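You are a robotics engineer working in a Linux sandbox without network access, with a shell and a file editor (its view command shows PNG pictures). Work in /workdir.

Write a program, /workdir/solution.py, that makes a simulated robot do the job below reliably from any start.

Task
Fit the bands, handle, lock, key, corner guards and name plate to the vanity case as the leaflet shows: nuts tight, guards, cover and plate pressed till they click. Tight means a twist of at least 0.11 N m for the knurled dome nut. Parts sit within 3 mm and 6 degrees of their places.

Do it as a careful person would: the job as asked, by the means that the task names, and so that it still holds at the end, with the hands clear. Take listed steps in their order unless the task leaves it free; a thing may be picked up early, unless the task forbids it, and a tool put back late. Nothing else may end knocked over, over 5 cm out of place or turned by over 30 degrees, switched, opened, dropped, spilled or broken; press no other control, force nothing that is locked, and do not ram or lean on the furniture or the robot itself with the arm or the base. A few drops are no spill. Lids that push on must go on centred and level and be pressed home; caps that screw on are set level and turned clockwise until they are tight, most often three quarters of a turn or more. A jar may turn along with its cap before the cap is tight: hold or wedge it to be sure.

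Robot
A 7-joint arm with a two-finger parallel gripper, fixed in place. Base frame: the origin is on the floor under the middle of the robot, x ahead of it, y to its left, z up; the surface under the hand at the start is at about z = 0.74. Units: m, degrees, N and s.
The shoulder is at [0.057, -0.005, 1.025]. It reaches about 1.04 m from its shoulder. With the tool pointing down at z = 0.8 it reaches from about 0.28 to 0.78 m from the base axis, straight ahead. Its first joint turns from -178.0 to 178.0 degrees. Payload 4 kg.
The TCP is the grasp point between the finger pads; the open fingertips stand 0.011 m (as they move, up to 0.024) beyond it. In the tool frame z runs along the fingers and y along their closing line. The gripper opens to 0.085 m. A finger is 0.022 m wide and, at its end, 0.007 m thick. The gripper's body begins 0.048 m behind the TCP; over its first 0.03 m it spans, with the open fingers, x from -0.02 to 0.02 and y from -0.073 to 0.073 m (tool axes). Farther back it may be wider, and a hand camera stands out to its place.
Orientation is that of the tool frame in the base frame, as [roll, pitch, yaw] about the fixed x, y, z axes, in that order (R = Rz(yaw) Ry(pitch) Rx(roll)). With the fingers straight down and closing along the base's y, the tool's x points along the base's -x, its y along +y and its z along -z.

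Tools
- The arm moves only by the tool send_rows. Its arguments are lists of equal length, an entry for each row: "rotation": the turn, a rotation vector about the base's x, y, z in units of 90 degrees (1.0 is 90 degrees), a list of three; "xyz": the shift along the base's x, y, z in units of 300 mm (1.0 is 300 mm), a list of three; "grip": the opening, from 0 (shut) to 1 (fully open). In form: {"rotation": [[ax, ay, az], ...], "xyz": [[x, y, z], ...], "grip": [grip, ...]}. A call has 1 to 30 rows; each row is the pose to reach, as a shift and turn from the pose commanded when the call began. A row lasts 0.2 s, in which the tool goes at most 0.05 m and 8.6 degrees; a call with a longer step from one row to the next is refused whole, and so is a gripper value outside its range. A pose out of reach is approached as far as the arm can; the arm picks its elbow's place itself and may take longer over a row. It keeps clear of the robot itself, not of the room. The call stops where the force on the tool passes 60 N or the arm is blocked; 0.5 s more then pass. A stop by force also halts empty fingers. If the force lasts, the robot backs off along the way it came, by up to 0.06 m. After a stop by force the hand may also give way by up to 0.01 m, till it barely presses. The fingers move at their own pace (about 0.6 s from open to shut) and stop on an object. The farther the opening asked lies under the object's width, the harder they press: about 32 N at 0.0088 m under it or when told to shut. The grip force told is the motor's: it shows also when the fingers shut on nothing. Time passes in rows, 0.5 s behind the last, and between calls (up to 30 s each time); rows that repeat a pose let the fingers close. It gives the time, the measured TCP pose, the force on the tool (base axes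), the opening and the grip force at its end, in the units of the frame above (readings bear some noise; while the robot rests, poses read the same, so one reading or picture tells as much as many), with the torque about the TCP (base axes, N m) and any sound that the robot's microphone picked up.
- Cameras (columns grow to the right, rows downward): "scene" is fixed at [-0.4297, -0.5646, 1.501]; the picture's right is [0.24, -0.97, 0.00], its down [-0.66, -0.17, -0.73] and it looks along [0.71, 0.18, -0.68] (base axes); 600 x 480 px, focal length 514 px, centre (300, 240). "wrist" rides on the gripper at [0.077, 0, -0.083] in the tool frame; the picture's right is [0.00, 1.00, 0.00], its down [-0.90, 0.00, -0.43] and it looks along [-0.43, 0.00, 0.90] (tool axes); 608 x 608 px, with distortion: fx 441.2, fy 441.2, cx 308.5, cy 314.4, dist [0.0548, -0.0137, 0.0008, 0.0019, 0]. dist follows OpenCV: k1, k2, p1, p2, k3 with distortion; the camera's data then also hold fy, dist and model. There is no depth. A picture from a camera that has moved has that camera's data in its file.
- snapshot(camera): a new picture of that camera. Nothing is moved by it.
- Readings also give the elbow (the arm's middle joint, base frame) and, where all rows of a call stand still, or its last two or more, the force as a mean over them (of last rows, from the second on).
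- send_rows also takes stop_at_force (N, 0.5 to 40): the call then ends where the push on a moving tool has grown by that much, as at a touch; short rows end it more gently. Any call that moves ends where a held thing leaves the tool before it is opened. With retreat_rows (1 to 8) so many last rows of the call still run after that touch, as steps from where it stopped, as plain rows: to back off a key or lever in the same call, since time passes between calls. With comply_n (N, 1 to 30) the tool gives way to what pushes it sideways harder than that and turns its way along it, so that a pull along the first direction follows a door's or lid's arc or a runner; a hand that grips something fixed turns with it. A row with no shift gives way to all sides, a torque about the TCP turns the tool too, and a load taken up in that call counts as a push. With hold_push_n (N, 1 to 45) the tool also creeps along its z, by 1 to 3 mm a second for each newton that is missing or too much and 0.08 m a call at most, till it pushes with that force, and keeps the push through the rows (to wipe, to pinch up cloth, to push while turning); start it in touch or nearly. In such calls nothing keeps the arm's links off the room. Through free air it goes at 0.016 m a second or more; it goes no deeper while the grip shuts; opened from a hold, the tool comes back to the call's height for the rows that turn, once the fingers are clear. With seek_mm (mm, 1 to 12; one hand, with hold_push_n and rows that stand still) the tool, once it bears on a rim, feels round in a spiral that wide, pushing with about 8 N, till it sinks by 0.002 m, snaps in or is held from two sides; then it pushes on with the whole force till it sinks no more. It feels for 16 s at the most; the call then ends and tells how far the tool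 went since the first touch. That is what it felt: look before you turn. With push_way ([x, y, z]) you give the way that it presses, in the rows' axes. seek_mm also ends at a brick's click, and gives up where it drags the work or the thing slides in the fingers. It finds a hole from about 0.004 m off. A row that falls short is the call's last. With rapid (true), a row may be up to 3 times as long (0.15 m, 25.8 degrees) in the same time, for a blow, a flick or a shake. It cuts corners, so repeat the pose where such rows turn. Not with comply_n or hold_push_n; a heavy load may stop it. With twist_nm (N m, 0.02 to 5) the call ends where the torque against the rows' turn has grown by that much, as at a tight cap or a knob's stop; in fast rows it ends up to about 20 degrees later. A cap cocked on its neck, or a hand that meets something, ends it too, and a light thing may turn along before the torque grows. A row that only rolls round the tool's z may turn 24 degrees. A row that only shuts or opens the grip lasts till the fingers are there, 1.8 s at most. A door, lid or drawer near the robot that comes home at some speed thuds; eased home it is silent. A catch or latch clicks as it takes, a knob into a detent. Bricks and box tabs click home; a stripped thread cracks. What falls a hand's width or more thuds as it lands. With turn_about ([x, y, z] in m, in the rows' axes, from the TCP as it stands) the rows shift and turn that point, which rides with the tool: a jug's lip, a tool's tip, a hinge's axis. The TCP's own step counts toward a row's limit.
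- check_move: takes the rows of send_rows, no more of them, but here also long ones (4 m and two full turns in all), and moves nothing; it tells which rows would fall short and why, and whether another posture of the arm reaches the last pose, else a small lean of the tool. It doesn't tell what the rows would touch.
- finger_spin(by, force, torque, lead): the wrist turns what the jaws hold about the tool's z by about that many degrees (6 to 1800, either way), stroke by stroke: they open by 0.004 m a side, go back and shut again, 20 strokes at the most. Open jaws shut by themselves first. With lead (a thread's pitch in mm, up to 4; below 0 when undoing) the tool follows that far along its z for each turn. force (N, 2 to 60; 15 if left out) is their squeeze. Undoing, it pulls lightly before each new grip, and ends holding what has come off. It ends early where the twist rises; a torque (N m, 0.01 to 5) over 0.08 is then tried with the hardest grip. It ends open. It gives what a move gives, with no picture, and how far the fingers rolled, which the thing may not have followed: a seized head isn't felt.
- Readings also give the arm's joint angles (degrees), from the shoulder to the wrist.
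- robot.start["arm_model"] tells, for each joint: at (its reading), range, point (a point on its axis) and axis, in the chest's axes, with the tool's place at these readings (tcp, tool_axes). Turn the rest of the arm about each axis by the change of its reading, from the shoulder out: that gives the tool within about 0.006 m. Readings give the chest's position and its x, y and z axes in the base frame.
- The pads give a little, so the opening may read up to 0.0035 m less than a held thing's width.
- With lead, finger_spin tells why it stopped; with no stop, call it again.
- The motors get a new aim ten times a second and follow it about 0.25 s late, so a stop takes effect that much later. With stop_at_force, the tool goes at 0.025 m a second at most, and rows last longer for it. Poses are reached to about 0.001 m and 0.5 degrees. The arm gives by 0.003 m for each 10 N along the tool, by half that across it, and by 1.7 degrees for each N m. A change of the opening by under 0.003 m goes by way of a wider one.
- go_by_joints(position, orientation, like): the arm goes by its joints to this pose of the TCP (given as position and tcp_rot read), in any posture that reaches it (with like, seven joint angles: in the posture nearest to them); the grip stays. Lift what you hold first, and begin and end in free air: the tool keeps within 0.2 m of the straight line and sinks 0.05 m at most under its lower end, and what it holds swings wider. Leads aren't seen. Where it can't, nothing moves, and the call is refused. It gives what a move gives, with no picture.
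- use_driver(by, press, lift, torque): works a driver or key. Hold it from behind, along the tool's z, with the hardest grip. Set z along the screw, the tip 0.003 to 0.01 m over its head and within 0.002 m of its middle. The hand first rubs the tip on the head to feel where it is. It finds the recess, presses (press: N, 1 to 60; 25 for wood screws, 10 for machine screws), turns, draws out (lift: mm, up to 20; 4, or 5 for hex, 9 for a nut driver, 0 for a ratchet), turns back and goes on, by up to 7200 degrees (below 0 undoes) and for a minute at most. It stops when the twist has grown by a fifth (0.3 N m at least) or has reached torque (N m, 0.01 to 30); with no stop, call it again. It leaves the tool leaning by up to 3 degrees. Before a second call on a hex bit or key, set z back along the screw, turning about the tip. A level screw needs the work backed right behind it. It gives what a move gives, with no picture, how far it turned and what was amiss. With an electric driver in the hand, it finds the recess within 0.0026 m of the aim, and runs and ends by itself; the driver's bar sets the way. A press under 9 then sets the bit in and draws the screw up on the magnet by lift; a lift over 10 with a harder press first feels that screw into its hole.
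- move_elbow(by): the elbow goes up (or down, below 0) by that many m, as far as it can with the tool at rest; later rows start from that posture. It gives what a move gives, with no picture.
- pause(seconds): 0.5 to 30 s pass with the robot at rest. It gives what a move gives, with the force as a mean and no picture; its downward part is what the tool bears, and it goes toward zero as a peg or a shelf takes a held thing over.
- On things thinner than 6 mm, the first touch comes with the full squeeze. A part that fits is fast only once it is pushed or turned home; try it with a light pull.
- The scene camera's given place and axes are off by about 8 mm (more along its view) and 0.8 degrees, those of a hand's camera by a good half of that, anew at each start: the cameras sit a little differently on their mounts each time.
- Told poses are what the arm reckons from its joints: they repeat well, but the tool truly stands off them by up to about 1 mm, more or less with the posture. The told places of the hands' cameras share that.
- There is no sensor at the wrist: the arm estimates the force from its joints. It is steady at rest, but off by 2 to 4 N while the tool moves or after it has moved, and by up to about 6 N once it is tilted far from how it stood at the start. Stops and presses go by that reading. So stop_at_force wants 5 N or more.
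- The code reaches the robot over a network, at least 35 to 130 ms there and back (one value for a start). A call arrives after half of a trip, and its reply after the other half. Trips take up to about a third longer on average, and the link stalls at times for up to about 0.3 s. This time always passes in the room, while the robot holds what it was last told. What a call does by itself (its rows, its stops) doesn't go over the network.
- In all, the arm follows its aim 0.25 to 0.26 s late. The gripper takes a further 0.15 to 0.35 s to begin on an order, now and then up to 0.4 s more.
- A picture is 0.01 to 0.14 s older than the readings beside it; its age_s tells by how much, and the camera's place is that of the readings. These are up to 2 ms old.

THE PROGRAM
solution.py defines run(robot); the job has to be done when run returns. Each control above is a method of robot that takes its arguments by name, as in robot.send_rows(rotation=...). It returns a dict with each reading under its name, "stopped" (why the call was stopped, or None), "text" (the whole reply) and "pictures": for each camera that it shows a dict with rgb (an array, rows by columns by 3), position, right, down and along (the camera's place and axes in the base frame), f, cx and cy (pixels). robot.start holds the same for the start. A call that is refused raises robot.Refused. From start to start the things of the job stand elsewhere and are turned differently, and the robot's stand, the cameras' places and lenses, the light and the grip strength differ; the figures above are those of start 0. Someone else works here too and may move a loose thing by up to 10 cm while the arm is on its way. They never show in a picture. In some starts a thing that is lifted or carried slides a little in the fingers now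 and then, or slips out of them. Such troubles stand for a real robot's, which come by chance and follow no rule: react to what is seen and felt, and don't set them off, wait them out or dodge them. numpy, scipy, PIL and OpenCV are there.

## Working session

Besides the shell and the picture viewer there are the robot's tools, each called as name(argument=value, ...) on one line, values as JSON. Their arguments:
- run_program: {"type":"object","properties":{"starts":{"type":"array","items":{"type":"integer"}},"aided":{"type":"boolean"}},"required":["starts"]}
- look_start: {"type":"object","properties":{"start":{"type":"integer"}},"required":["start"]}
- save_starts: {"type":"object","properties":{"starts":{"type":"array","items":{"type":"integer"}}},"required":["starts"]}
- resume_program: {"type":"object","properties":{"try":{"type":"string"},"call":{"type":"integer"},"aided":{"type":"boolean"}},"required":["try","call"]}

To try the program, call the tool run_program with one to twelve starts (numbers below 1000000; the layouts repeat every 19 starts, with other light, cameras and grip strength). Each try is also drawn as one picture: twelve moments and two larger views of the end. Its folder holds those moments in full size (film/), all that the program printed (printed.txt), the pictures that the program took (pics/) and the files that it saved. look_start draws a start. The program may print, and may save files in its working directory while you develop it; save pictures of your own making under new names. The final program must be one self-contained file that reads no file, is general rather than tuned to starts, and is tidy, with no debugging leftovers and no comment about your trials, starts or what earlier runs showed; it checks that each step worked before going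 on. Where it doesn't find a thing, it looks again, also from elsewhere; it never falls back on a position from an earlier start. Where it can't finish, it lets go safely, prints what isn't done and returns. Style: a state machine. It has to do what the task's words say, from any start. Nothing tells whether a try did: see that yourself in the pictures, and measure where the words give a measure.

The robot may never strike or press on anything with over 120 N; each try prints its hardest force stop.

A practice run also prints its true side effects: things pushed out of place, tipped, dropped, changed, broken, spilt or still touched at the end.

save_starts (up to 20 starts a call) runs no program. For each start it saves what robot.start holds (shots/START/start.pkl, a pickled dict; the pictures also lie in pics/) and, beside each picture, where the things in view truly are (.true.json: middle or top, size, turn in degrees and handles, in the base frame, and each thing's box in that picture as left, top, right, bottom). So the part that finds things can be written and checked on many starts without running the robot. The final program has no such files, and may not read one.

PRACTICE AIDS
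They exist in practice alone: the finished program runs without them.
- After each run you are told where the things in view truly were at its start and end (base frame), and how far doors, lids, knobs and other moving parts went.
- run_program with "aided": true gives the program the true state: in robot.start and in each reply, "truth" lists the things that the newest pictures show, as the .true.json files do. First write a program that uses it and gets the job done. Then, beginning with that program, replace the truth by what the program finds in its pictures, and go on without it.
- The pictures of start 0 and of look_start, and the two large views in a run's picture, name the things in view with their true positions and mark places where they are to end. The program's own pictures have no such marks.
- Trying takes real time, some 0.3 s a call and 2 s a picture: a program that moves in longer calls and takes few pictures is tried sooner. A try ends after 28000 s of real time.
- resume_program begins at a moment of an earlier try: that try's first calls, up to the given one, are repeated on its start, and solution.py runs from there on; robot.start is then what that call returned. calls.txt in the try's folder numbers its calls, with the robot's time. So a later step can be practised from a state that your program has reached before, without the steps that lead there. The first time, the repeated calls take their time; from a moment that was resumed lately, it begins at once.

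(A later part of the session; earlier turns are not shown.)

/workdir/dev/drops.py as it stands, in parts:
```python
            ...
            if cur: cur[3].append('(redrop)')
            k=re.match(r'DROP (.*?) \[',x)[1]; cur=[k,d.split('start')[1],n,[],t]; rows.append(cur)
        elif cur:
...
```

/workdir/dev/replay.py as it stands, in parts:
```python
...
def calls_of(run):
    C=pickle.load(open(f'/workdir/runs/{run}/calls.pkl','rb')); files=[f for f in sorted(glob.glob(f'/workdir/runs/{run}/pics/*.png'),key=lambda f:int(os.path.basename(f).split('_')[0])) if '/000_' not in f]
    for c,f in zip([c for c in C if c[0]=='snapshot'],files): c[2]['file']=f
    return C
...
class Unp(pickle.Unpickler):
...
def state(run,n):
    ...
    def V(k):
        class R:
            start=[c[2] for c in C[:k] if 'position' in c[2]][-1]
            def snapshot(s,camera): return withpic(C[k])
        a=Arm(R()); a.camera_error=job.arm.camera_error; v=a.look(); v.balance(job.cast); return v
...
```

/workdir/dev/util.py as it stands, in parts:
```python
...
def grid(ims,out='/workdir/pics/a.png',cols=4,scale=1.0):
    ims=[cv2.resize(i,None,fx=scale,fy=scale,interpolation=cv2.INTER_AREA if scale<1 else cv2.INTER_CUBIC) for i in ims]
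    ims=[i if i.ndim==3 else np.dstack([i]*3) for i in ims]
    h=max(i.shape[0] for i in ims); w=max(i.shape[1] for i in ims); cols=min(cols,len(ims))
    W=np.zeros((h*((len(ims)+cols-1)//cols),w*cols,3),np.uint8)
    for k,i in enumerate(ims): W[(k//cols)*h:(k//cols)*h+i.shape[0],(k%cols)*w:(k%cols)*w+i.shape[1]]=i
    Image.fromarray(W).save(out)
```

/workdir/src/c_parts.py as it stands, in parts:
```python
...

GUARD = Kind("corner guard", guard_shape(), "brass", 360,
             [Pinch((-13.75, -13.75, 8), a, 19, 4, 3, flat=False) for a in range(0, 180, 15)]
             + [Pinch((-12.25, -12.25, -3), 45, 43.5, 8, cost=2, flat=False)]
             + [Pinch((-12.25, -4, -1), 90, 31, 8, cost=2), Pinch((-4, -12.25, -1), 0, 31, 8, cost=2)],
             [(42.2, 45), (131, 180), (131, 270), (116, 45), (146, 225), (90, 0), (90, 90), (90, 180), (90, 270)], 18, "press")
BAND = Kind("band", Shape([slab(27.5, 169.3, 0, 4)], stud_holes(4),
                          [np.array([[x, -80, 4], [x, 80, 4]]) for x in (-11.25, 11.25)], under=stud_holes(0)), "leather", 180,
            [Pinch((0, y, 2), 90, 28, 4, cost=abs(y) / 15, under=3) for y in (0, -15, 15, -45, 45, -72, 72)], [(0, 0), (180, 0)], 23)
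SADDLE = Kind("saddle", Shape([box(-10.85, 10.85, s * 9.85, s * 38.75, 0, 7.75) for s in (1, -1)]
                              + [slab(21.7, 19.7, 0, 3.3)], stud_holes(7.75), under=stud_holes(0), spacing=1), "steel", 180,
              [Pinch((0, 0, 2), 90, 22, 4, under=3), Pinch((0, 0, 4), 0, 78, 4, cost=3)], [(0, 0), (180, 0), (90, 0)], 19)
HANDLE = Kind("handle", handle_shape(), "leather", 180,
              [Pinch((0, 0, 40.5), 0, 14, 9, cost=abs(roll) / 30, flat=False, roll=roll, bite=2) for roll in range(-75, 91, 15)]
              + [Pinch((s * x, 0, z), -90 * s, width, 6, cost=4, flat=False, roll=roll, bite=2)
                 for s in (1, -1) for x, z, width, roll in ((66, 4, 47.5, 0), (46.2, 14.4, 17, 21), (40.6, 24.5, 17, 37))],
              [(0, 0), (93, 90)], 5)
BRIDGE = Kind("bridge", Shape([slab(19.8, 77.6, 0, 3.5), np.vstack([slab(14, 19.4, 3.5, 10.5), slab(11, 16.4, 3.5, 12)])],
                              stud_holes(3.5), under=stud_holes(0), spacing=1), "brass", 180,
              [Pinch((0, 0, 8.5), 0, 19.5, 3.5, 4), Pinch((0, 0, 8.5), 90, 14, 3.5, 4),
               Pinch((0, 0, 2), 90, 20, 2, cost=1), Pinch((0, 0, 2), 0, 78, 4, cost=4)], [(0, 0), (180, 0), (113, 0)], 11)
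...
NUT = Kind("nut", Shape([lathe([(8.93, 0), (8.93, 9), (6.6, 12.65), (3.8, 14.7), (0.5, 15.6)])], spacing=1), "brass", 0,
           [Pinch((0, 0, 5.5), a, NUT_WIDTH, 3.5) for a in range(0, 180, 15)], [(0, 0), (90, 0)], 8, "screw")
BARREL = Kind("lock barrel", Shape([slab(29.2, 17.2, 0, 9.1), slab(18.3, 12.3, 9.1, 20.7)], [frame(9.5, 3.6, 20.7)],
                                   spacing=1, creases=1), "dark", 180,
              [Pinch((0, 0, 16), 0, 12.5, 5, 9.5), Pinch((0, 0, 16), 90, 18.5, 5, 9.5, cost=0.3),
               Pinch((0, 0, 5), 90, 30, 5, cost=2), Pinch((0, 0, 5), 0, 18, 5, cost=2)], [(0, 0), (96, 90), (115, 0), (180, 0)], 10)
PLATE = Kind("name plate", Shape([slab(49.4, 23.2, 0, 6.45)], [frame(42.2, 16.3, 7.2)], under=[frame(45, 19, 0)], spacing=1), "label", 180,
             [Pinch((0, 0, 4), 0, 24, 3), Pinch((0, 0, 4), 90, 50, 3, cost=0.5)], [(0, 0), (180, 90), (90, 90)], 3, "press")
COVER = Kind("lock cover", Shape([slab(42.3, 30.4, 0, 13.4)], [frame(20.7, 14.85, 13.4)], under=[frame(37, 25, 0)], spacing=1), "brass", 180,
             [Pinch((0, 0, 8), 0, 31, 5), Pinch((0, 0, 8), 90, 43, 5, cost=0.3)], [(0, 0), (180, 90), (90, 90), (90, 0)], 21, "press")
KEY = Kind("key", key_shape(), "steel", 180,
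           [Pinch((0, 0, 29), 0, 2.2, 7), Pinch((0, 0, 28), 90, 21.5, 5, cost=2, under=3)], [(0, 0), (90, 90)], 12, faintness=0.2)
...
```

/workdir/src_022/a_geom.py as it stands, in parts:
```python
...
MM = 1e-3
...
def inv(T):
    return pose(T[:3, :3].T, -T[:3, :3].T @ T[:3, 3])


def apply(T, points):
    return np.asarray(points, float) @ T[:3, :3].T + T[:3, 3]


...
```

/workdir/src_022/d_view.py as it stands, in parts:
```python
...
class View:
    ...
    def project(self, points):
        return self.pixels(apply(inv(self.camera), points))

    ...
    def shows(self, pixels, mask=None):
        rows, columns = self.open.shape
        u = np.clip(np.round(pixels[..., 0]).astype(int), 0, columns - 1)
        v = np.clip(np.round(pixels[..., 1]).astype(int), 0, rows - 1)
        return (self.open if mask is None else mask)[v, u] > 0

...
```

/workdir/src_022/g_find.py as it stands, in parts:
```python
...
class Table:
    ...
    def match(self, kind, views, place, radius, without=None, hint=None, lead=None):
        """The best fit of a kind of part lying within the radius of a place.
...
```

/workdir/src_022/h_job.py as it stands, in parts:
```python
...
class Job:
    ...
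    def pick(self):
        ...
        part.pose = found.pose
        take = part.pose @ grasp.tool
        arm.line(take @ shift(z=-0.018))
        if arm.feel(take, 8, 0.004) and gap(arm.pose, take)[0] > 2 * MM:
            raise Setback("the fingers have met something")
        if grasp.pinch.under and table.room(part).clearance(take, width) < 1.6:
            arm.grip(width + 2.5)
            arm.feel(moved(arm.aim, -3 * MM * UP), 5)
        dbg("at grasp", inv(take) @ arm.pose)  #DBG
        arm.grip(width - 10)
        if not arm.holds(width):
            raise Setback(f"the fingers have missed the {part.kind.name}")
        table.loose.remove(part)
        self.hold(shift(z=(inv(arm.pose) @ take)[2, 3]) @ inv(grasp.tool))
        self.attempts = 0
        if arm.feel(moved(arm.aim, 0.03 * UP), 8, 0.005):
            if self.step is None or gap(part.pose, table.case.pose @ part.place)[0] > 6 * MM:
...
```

```bash
cd /workdir && cat > dev/tr.py <<'E'
"truth helpers"
from replay import *
NAMES={GUARD:'corner guard',BAND:'leather band',SADDLE:'saddle',HANDLE:'leather handle',BRIDGE:'bridge',NUT:'nut',BARREL:'barrel',PLATE:'name plate',COVER:'cover',KEY:'key'}
KINDS={k.name:k for k in NAMES}
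_C={}
def calls(run):
    if run not in _C: _C[run]=[c for c in calls_of(run) if not isinstance(c[2],str)]
    return _C[run]
def truths(run,kind,a,b):
    out={}
    for c in calls(run)[a:b+1]:
        if c[0]=='snapshot':
            for t in c[2].get('truth',[]):
                if NAMES[kind] in t['name']: out[tuple(np.round(np.array(t['centre'])/0.004))]=t
    return list(out.values())
def events(run,pat):
    import re
    return [(int(m[1]),m) for l in open(f'/workdir/runs/{run}/log.txt') if (m:=re.match(r'(\d+) \d+s '+pat,l))]
def drops(R):
    for d in sorted(glob.glob(f'/workdir/runs/{R}_start*')):
        run=os.path.basename(d)
        for n,m in events(run,r'DROP (.*?) \['):
            kind=KINDS[m[2]]; end=min([k for k,_ in events(run,'at grasp') if k>n]+[n+60])
            before=truths(run,kind,0,n-3); at=np.array(calls(run)[n][2]['position'])
            new=[t for t in truths(run,kind,n+2,end) if all(np.linalg.norm(np.subtract(t['centre'],u['centre']))>0.003 for u in before)]
            yield run,n,kind,min(new,key=lambda t:np.linalg.norm(t['centre'][:2]-at[:2]),default=None),end,at
def crop(v,p,r,size=150,text=''):
    c=v.project(np.array(p)); k=size/2/(r*v.focal[0]/np.linalg.norm(v.eye-p))
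    im=cv2.warpAffine(v.rgb,np.array([[k,0,size/2-c[0]*k],[0,k,size/2-c[1]*k]]),(size,size),flags=cv2.INTER_CUBIC)
    cv2.putText(im,text,(2,11),0,0.4,(255,255,0),1,cv2.LINE_AA); return im
E
cat > dev/t37.py <<'E'
from tr import *
ims=[]
for run,n,kind,t,end,at in sorted(drops(sys.argv[1]),key=lambda d:d[2].name):
    if not any(w in kind.name for w in sys.argv[2:]): continue
    if t is None: print(run,n,kind.name,'no truth',at); continue
    job=state(run,n); p=np.array(t['centre']); vs=[job.V(k) for k in job.shots if n<k<=end][:8]; vs=[v for v in vs if v.shows(v.project(p))]
    loc=apply(inv(job.table.case.pose),p)/MM
    print(run[9:],n,kind.name[-6:],'tilt',t['tilt'],'foot',t['foot_top_z'][0],'case',loc[:2].round(),'went %d'%(np.linalg.norm(p[:2]-at[:2])/MM))
    if vs: ims.append(crop(min(vs,key=lambda v:np.linalg.norm(v.eye-p)),p,kind.shape.radius+0.025,150,'%s:%d t%d'%(run[9:],n,t['tilt'])))
grid(ims,cols=10,scale=1)
E
./py dev/t37.py 022 barrel key plate cover
```

```text
1 669 key tilt 73 foot 0.818 case [133. -42.] went 17
13 810 key tilt 5 foot 0.834 case [ -0. -58.] went 2
18 761 key tilt 73 foot 0.742 case [-388.    4.] went 17
3 692 key tilt 90 foot 0.749 case [ -86. -236.] went 39
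5 887 key tilt 5 foot 0.834 case [  0. -55.] went 1
9 626 key tilt 1 foot 0.835 case [ -1. -57.] went 0
1 406 barrel tilt 0 foot 0.74 case [ 515. -159.] went 45
1 439 barrel tilt 102 foot 0.746 case [ 298. -120.] went 52
13 380 barrel tilt 16 foot 0.828 case [ -0. -58.] went 2
18 310 barrel tilt 56 foot 0.824 case [  0. -53.] went 3
3 311 barrel tilt 17 foot 0.825 case [  2. -56.] went 2
5 335 barrel tilt 0 foot 0.825 case [ -1. -56.] went 0
022_start9 401 lock barrel no truth [0.673 0.242 0.91 ]
9 423 barrel tilt 0 foot 0.74 case [271.  31.] went 148
022_start1 601 lock cover no truth [ 0.411 -0.411  0.877]
022_start1 623 lock cover no truth [ 0.411 -0.413  0.93 ]
022_start13 669 lock cover no truth [ 0.005 -0.473  0.909]
022_start13 693 lock cover no truth [ 0.374 -0.402  0.877]
022_start18 584 lock cover no truth [ 0.436 -0.369  0.879]
022_start18 651 lock cover no truth [ 0.437 -0.368  0.878]
022_start3 580 lock cover no truth [ 0.411 -0.134  0.917]
022_start3 621 lock cover no truth [0.307 0.531 0.909]
022_start5 818 lock cover no truth [ 0.293 -0.377  0.878]
022_start5 840 lock cover no truth [ 0.293 -0.377  0.918]
022_start9 554 lock cover no truth [0.478 0.119 0.879]
022_start9 579 lock cover no truth [0.478 0.119 0.878]
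022_start1 512 name plate no truth [ 0.489 -0.489  0.858]
022_start13 563 name plate no truth [ 0.467 -0.343  0.898]
022_start13 588 name plate no truth [ 0.466 -0.342  0.859]
022_start18 443 name plate no truth [ 0.272 -0.455  0.932]
022_start18 535 name plate no truth [ 0.293 -0.377  0.947]
022_start3 444 name plate no truth [ 0.532 -0.099  0.938]
022_start5 609 name plate no truth [ 0.381 -0.309  0.97 ]
022_start5 726 name plate no truth [ 0.381 -0.309  0.859]
9 473  plate tilt 0 foot 0.825 case [  8. -21.] went 30
022_start9 496 name plate no truth [0.473 0.156 0.91 ]
```

View /workdir/pics/a.png

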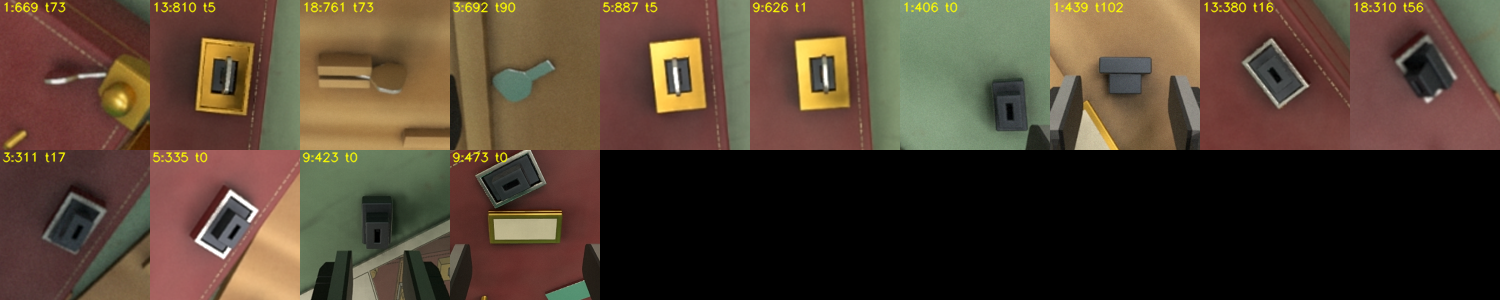

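```bash
cd /workdir && cat > dev/t37.py <<'E'
from tr import *
ims=[]
for run,n,kind,t,end,at in sorted(drops(sys.argv[1]),key=lambda d:d[2].name):
    if not any(w in kind.name for w in sys.argv[2:]): continue
    job=state(run,n)
    if t is None:
        m=[m for k,m in events(run,r'match .*?Fit\((\S+) \d+ \[(\S+) (\S+) (\S+)') if k>n][0]; t=dict(centre=np.array(m.groups()[2:],float)*MM,tilt=-1)
    p=np.array(t['centre']); vs=[job.V(k) for k in job.shots if n<k<=end][:8]; vs=[v for v in vs if v.shows(v.project(p))]
    if vs: ims.append(crop(min(vs,key=lambda v:np.linalg.norm(v.eye-p)),p,kind.shape.radius+0.02,150,'%s:%d t%d'%(run[9:],n,t['tilt'])))
    else: print(run,n,kind.name,t)
grid(ims,cols=10,scale=1)
E
./py dev/t37.py 022 plate cover band saddle handle bridge nut
```

```text
(no output)
```

View /workdir/pics/a.png

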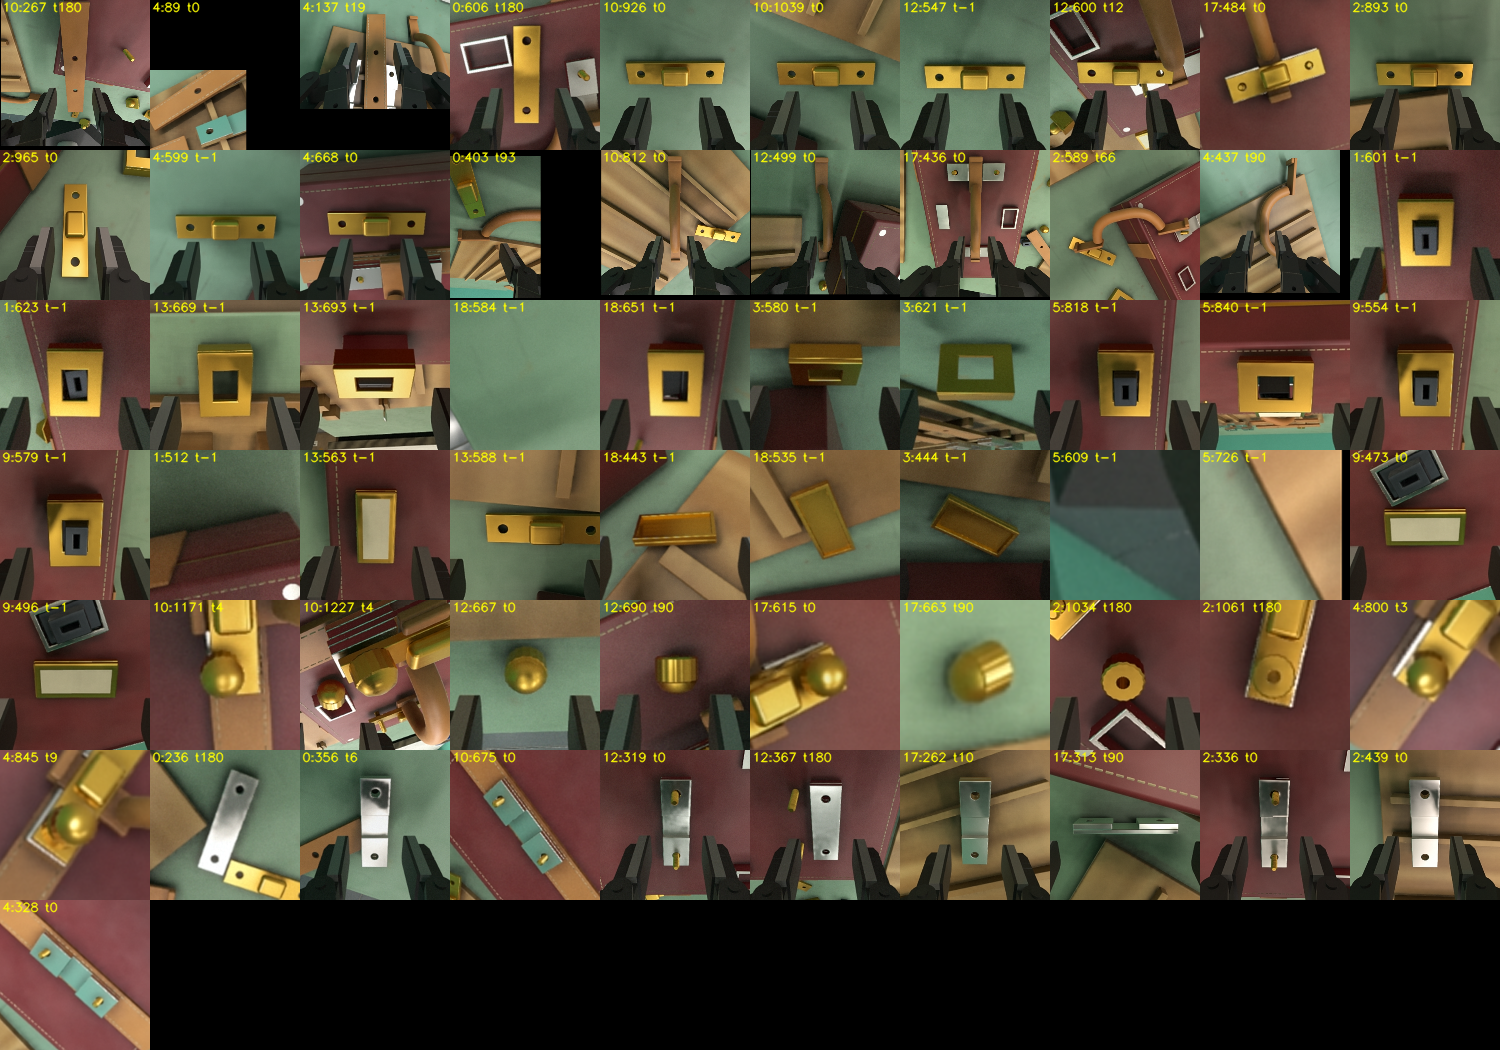

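```bash
cd /workdir && cat > dev/G.sh <<'E'
#!/bin/bash
# G.sh run/start a b pattern [width]
awk -v a=$2 -v b=$3 '$1>=a && $1<=b' /workdir/runs/${1/\//_start}/log.txt | grep -E "$4" | sed -E 's/^([0-9]+) [0-9]+s /\1 /; s/\.000//g' | cut -c1-${5:-140}
E
chmod +x dev/G.sh; P='match|s grasp|SETBACK|held F|lowered'; dev/G.sh 022/0 606 690 "$P"; echo; dev/G.sh 022/4 845 905 "$P"; echo; dev/G.sh 022/4 328 357 "$P|fitted"; echo;  dev/G.sh 022/17 663 750 "$P"
```

```text
607 SETBACK ALIGN bridge chaos
619 match bridge Fit(0.90 1211 [406.2 -478.2 837.1 y-57.1 t176.2])
619 grasp bridge 20 [0.0 4.6 -19.5 y-90.0 t12.0] 32 9.319 inf None [673.2 25.5 758.9 y-107.5 t133.2]
632 held Fit(0.88 805 [673.7 25.0 794.2 y-107.9 t133.1]) [0.41 -0.13 0.04 | 0.1 -0.0 0.2] alt 1.050 1.018 0.951
641 match bridge Fit(0.86 1147 [668.1 36.4 751.4 y-80.3 t179.6])
641 grasp bridge 20 [0.0 2.3 -19.9 y-90.0 t6.0] 32 9.318 inf None [673.2 25.5 759.1 y-107.5 t133.2]
650 held Fit(0.89 808 [672.3 25.7 794.7 y-107.7 t133.1]) [-0.44 -0.09 -0.02 | 0.1 -0.4 0.2] alt 1.048 1.011 0.942
659 match bridge Fit(0.83 1249 [670.7 28.9 751.8 y-104.7 t179.7])
659 grasp bridge 20 [0.0 2.3 -19.9 y-90.0 t6.0] 32 9.318 inf None [673.2 25.5 759.1 y-107.5 t133.2]
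668 held Fit(0.90 778 [674.0 26.4 794.6 y-108.7 t132.8]) [0.72 -0.11 -0.01 | 0.1 -0.3 0.8] alt 1.046 1.009 0.940
677 match bridge Fit(0.82 1232 [669.1 31.2 751.4 y-102.6 t179.3])
677 grasp bridge 20 [0.0 2.3 -19.9 y-90.0 t6.0] 32 9.318 inf None [673.2 25.5 759.1 y-107.5 t133.2]
686 held Fit(0.89 811 [674.7 25.7 794.9 y-107.5 t132.9]) [0.52 -0.09 -0.03 | 0.0 -0.5 0.2] alt 1.038 0.997 0.933

846 SETBACK ALIGN nut chaos
879 SETBACK SEARCH nut a nut is not to be seen
884 match nut Fit(0.89 300 [190.94 -457.94 741.02 | -1.1 1.8 1.0])
884 grasp nut 18 [0.0 0.0 28.1 y0.0 t180.0] 30 0.864 0.864 [-70.00 -28.00 16.00 | 0.0 0.0 0.0] [444.0 -437.9 841.2 y-37.5 t0.0]
893 held Fit(0.85 190 [443.06 -438.08 893.38 | -0.1 0.1 -7.3]) [-0.26 0.04 -0.00 | 0.0 0.0 -0.0] alt 1.045 1.006 0.945
895 held Fit(0.69 155 [433.1 -437.0 858.4 y-7.4 t32.1]) [-8.1 0.0 -1.4 y-0.0 t32.1] alt 0.716 0.662 0.869
899 held Fit(0.80 151 [448.0 -439.1 868.2 y-7.5 t29.7]) [6.2 -0.0 -9.2 y-0.0 t29.6] alt 0.755 0.726 0.874
899 SETBACK ALIGN nut the nut cannot be fitted as it is held
903 held Fit(0.89 152 [444.42 -437.75 894.54 | -0.0 0.0 -7.7]) [0.03 0.02 -0.00 | 0.0 0.0 -0.0] alt 1.040 1 0.930
903 SETBACK ALIGN nut the nut cannot be fitted as it is held

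329 SETBACK INSERT saddle chaos
341 match saddle Fit(0.84 1440 [682.2 -195.1 759.0 y44.5 t0.6])
341 grasp saddle 22 [-0.0 0.0 21.9 y-90.0 t180.0] 34 0 0 [-70.00 0.00 4.00 | 0.0 0.0 0.0] [472.0 -458.4 829.1 y51.2 t0.0]
351 held Fit(0.80 901 [471.8 -458.7 893.0 y51.2 t0.3]) [0.46 0.00 0.03 | -0.1 0.3 -0.4] alt 0.998 0.969 0.930
353 held Fit(0.79 901 [472.1 -458.1 853.6 y51.1 t0.2]) [-0.06 -0.02 0.01 | 0.1 0.0 0.1] alt 0.953 0.916 0.848
355 lowered saddle [0.53 -0.59 9.77 | 0.2 -0.0 0.0] 0 stopped in row 10: t
357 held Fit(0.78 875 [473.5 -459.2 838.9 y51.7 t0.5]) [0.09 0.03 -0.02 | -0.0 -0.1 -0.1] alt 0.958 0.919 0.850
357 SETBACK INSERT saddle the saddle does not go in

664 SETBACK ALIGN nut chaos
676 match nut Fit(0.89 308 [379.49 -158.64 740.39 | -0.7 -1.5 0.5])
676 grasp nut 18 [0.0 0.0 26.1 y0.0 t180.0] 30 0.841 0.841 [-70.00 -28.00 16.00 | 0.0 0.0 0.0] [488.2 -49.7 841.3 y105.1 t0.1]
687 held Fit(0.75 181 [488.2 -49.7 893.9 y-44.7 t0.4]) [0.05 -0.02 -0.00 | -0.0 0.0 -0.0] alt 0.987 0.955 0.905
689 SETBACK ALIGN nut the arm has fallen short of its aim
693 held Fit(0.71 177 [486.1 -48.4 893.6 y-44.7 t0.3]) [-1.70 0.10 -0.01 | -0.0 0.0 -0.0] alt 0.956 0.937 0.910
695 SETBACK ALIGN nut the arm has fallen short of its aim
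699 held Fit(0.74 178 [488.8 -49.8 894.2 y-44.6 t0.3]) [0.09 -0.03 -0.44 | -0.0 0.0 -0.0] alt 0.932 0.934 0.912
701 held Fit(0.76 182 [488.8 -50.3 860.2 y-45.2 t0.5]) [0.03 -0.02 -0.51 | -0.0 0.0 -0.0] alt 0.956 0.966 0.947
704 held Fit(0.90 158 [490.4 -51.7 862.2 y-44.9 t2.6]) [1.78 -0.07 -5.52 | -0.0 -2.7 -0.0] alt 0.735 0.696 0.939
704 SETBACK ALIGN nut the nut cannot be fitted as it is held
716 match nut Fit(0.87 296 [378.29 460.06 741.06 | 1.5 0.6 0.8])
716 grasp nut 18 [0.0 0.0 26.1 y0.0 t180.0] 30 0.037 0.037 [-70.00 -28.00 16.00 | 0.0 0.0 0.0] [488.3 -50.0 841.1 y105.1 t0.1]
724 SETBACK ALIGN nut the part has slipped out of the fingers
738 match nut Fit(0.92 298 [537.40 -588.40 741.56 | 2.8 -1.1 2.7])
738 grasp nut 18 [0.1 -0.1 26.6 y-60.0 t168.0] 30 0.186 inf None [380.0 460.0 740.1 y60.0 t0.0]
747 SETBACK SET_ASIDE nut the part has slipped out of the fingers
```

```bash
cd /workdir && for d in runs/022_start*; do awk -v s=${d##*start} '/s grasp /{g=$0} /at grasp/{t=$2+0} /== PICK/{l=""} /held F/{l=l" h"} /slipped|not in the fingers|have missed|has been moved|met something/{sub(/^[0-9]+ [0-9]+s grasp /,"",g); split(g,a,"]"); m=$0; sub(/.*SETBACK /,"",m); print s":"$1, ($2-t)"s", a[1]"]", substr(m,1,5), substr(m,length(m)-20), l}' $d/log.txt; done | sed 's/\.000//g' | cut -c1-130
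```

```text
0:153 67s band 28 [0.0 9.7 -15.6 y90.0 t42.0] PICK  e band has been moved 
0:494 39s handle 14 [0.0 0.0 55.7 y-180.0 t180.0] PICK  handle has been moved 
0:588 41s handle 14 [0.0 0.0 55.7 y0.0 t180.0] PICK  handle has been moved 
1:573 112s name plate 50 [-0.0 15.4 12.9 y90.0 t120.0] PICK   plate has been moved 
1:584 132s name plate 50 [-0.0 14.4 14.4 y-90.0 t126.0] PICK   plate has been moved 
1:701 1s key 37.605 [6.7 18.4 17.4 y-33.2 t84.4] PICK  s have missed the key 
1:715 0s key 2.200 [0.0 0.0 46.0 y-180.0 t180.0] PICK  s have missed the key 
1:731 1s key 2.200 [0.0 0.0 47.0 y0.0 t180.0] PICK  s have missed the key 
10:980 14s bridge 19.500 [5.0 0.0 32.7 y0.0 t174.0] ALIGN ed out of the fingers 
10:995 39s bridge 75.890 [-0.0 -0.0 -2.8 y-32.9 t0.0] PICK  bridge has been moved 
10:1063 11s bridge 19.500 [0.0 0.0 32.0 y0.0 t180.0] ALIGN ed out of the fingers 
10:1085 6s bridge 78 [-4.7 -0.0 -6.1 y180.0 t30.0] SET_A ed out of the fingers 
12:68 54s band 28 [-0.0 15.8 13.5 y-90.0 t126.0] PICK  e band has been moved 
12:196 45s band 28 [-0.0 15.8 13.5 y-90.0 t126.0] PICK  e band has been moved 
12:211 74s band 28 [-0.0 15.8 13.5 y90.0 t126.0] PICK  e band has been moved 
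12:409 49s saddle 22 [-0.0 0.0 23.9 y90.0 t180.0] PICK  saddle has been moved 
12:646 4s nut 18 [-0.0 -0.0 26.1 y-60.0 t180.0] PICK  ed out of the fingers 
13:135 2s corner guard 19 [-8.6 -4.9 28.0 y-120.0 t132.0] PICK  ssed the corner guard 
13:608 45s name plate 50 [-0.0 6.1 22.5 y-90.0 t174.0] PICK   plate has been moved 
13:622 1s name plate 50 [-0.0 0.3 24.1 y90.0 t156.0] PICK  missed the name plate 
13:638 2s name plate 50 [0.0 16.2 11.2 y90.0 t114.0] PICK  missed the name plate 
17:247 1s band 28 [0.0 -7.9 -21.7 y90.0 t42.0] PICK   have missed the band 
17:360 6s saddle 22 [-0.0 0.0 22.9 y-90.0 t180.0] ALIGN ed out of the fingers 
17:724 6s nut 18 [0.0 0.0 26.1 y0.0 t180.0] ALIGN ed out of the fingers 
17:747 10s nut 18 [0.1 -0.1 26.6 y-60.0 t168.0] SET_A ed out of the fingers 
18:588 14s lock cover 31 [0.0 0.0 26.3 y-180.0 t180.0] ALIGN is not in the fingers  h
18:590 16s lock cover 31 [0.0 0.0 26.3 y-180.0 t180.0] ALIGN is not in the fingers  h
2:158 54s band 28 [-0.0 13.1 16.5 y-90.0 t138.0] PICK  e band has been moved 
2:461 6s saddle 22 [-0.0 0.0 21.9 y-90.0 t180.0] ALIGN ed out of the fingers 
2:483 5s saddle 22 [0.0 10.5 -17.5 y90.0 t36.0] SET_A ed out of the fingers 
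2:946 56s bridge 14 [-0.0 -6.3 30.7 y90.0 t144.0] PICK  bridge has been moved 
3:467 2s name plate 54.206 [2.2 -0.7 20.5 y121.2 t161.3] PICK  missed the name plate 
3:507 5s name plate 50 [-0.0 11.8 20.6 y90.0 t120.0] ALIGN ed out of the fingers 
4:68 53s band 28 [-0.0 3.2 23.6 y-90.0 t150.0] PICK  e band has been moved 
4:706 5s bridge 78 [0.0 0.0 14.1 y0.0 t180.0] ALIGN ed out of the fingers 
5:168 6s corner guard 43.849 [-20.5 -0.4 -7.2 y67.8 t76.5] SET_A ed out of the fingers 
```

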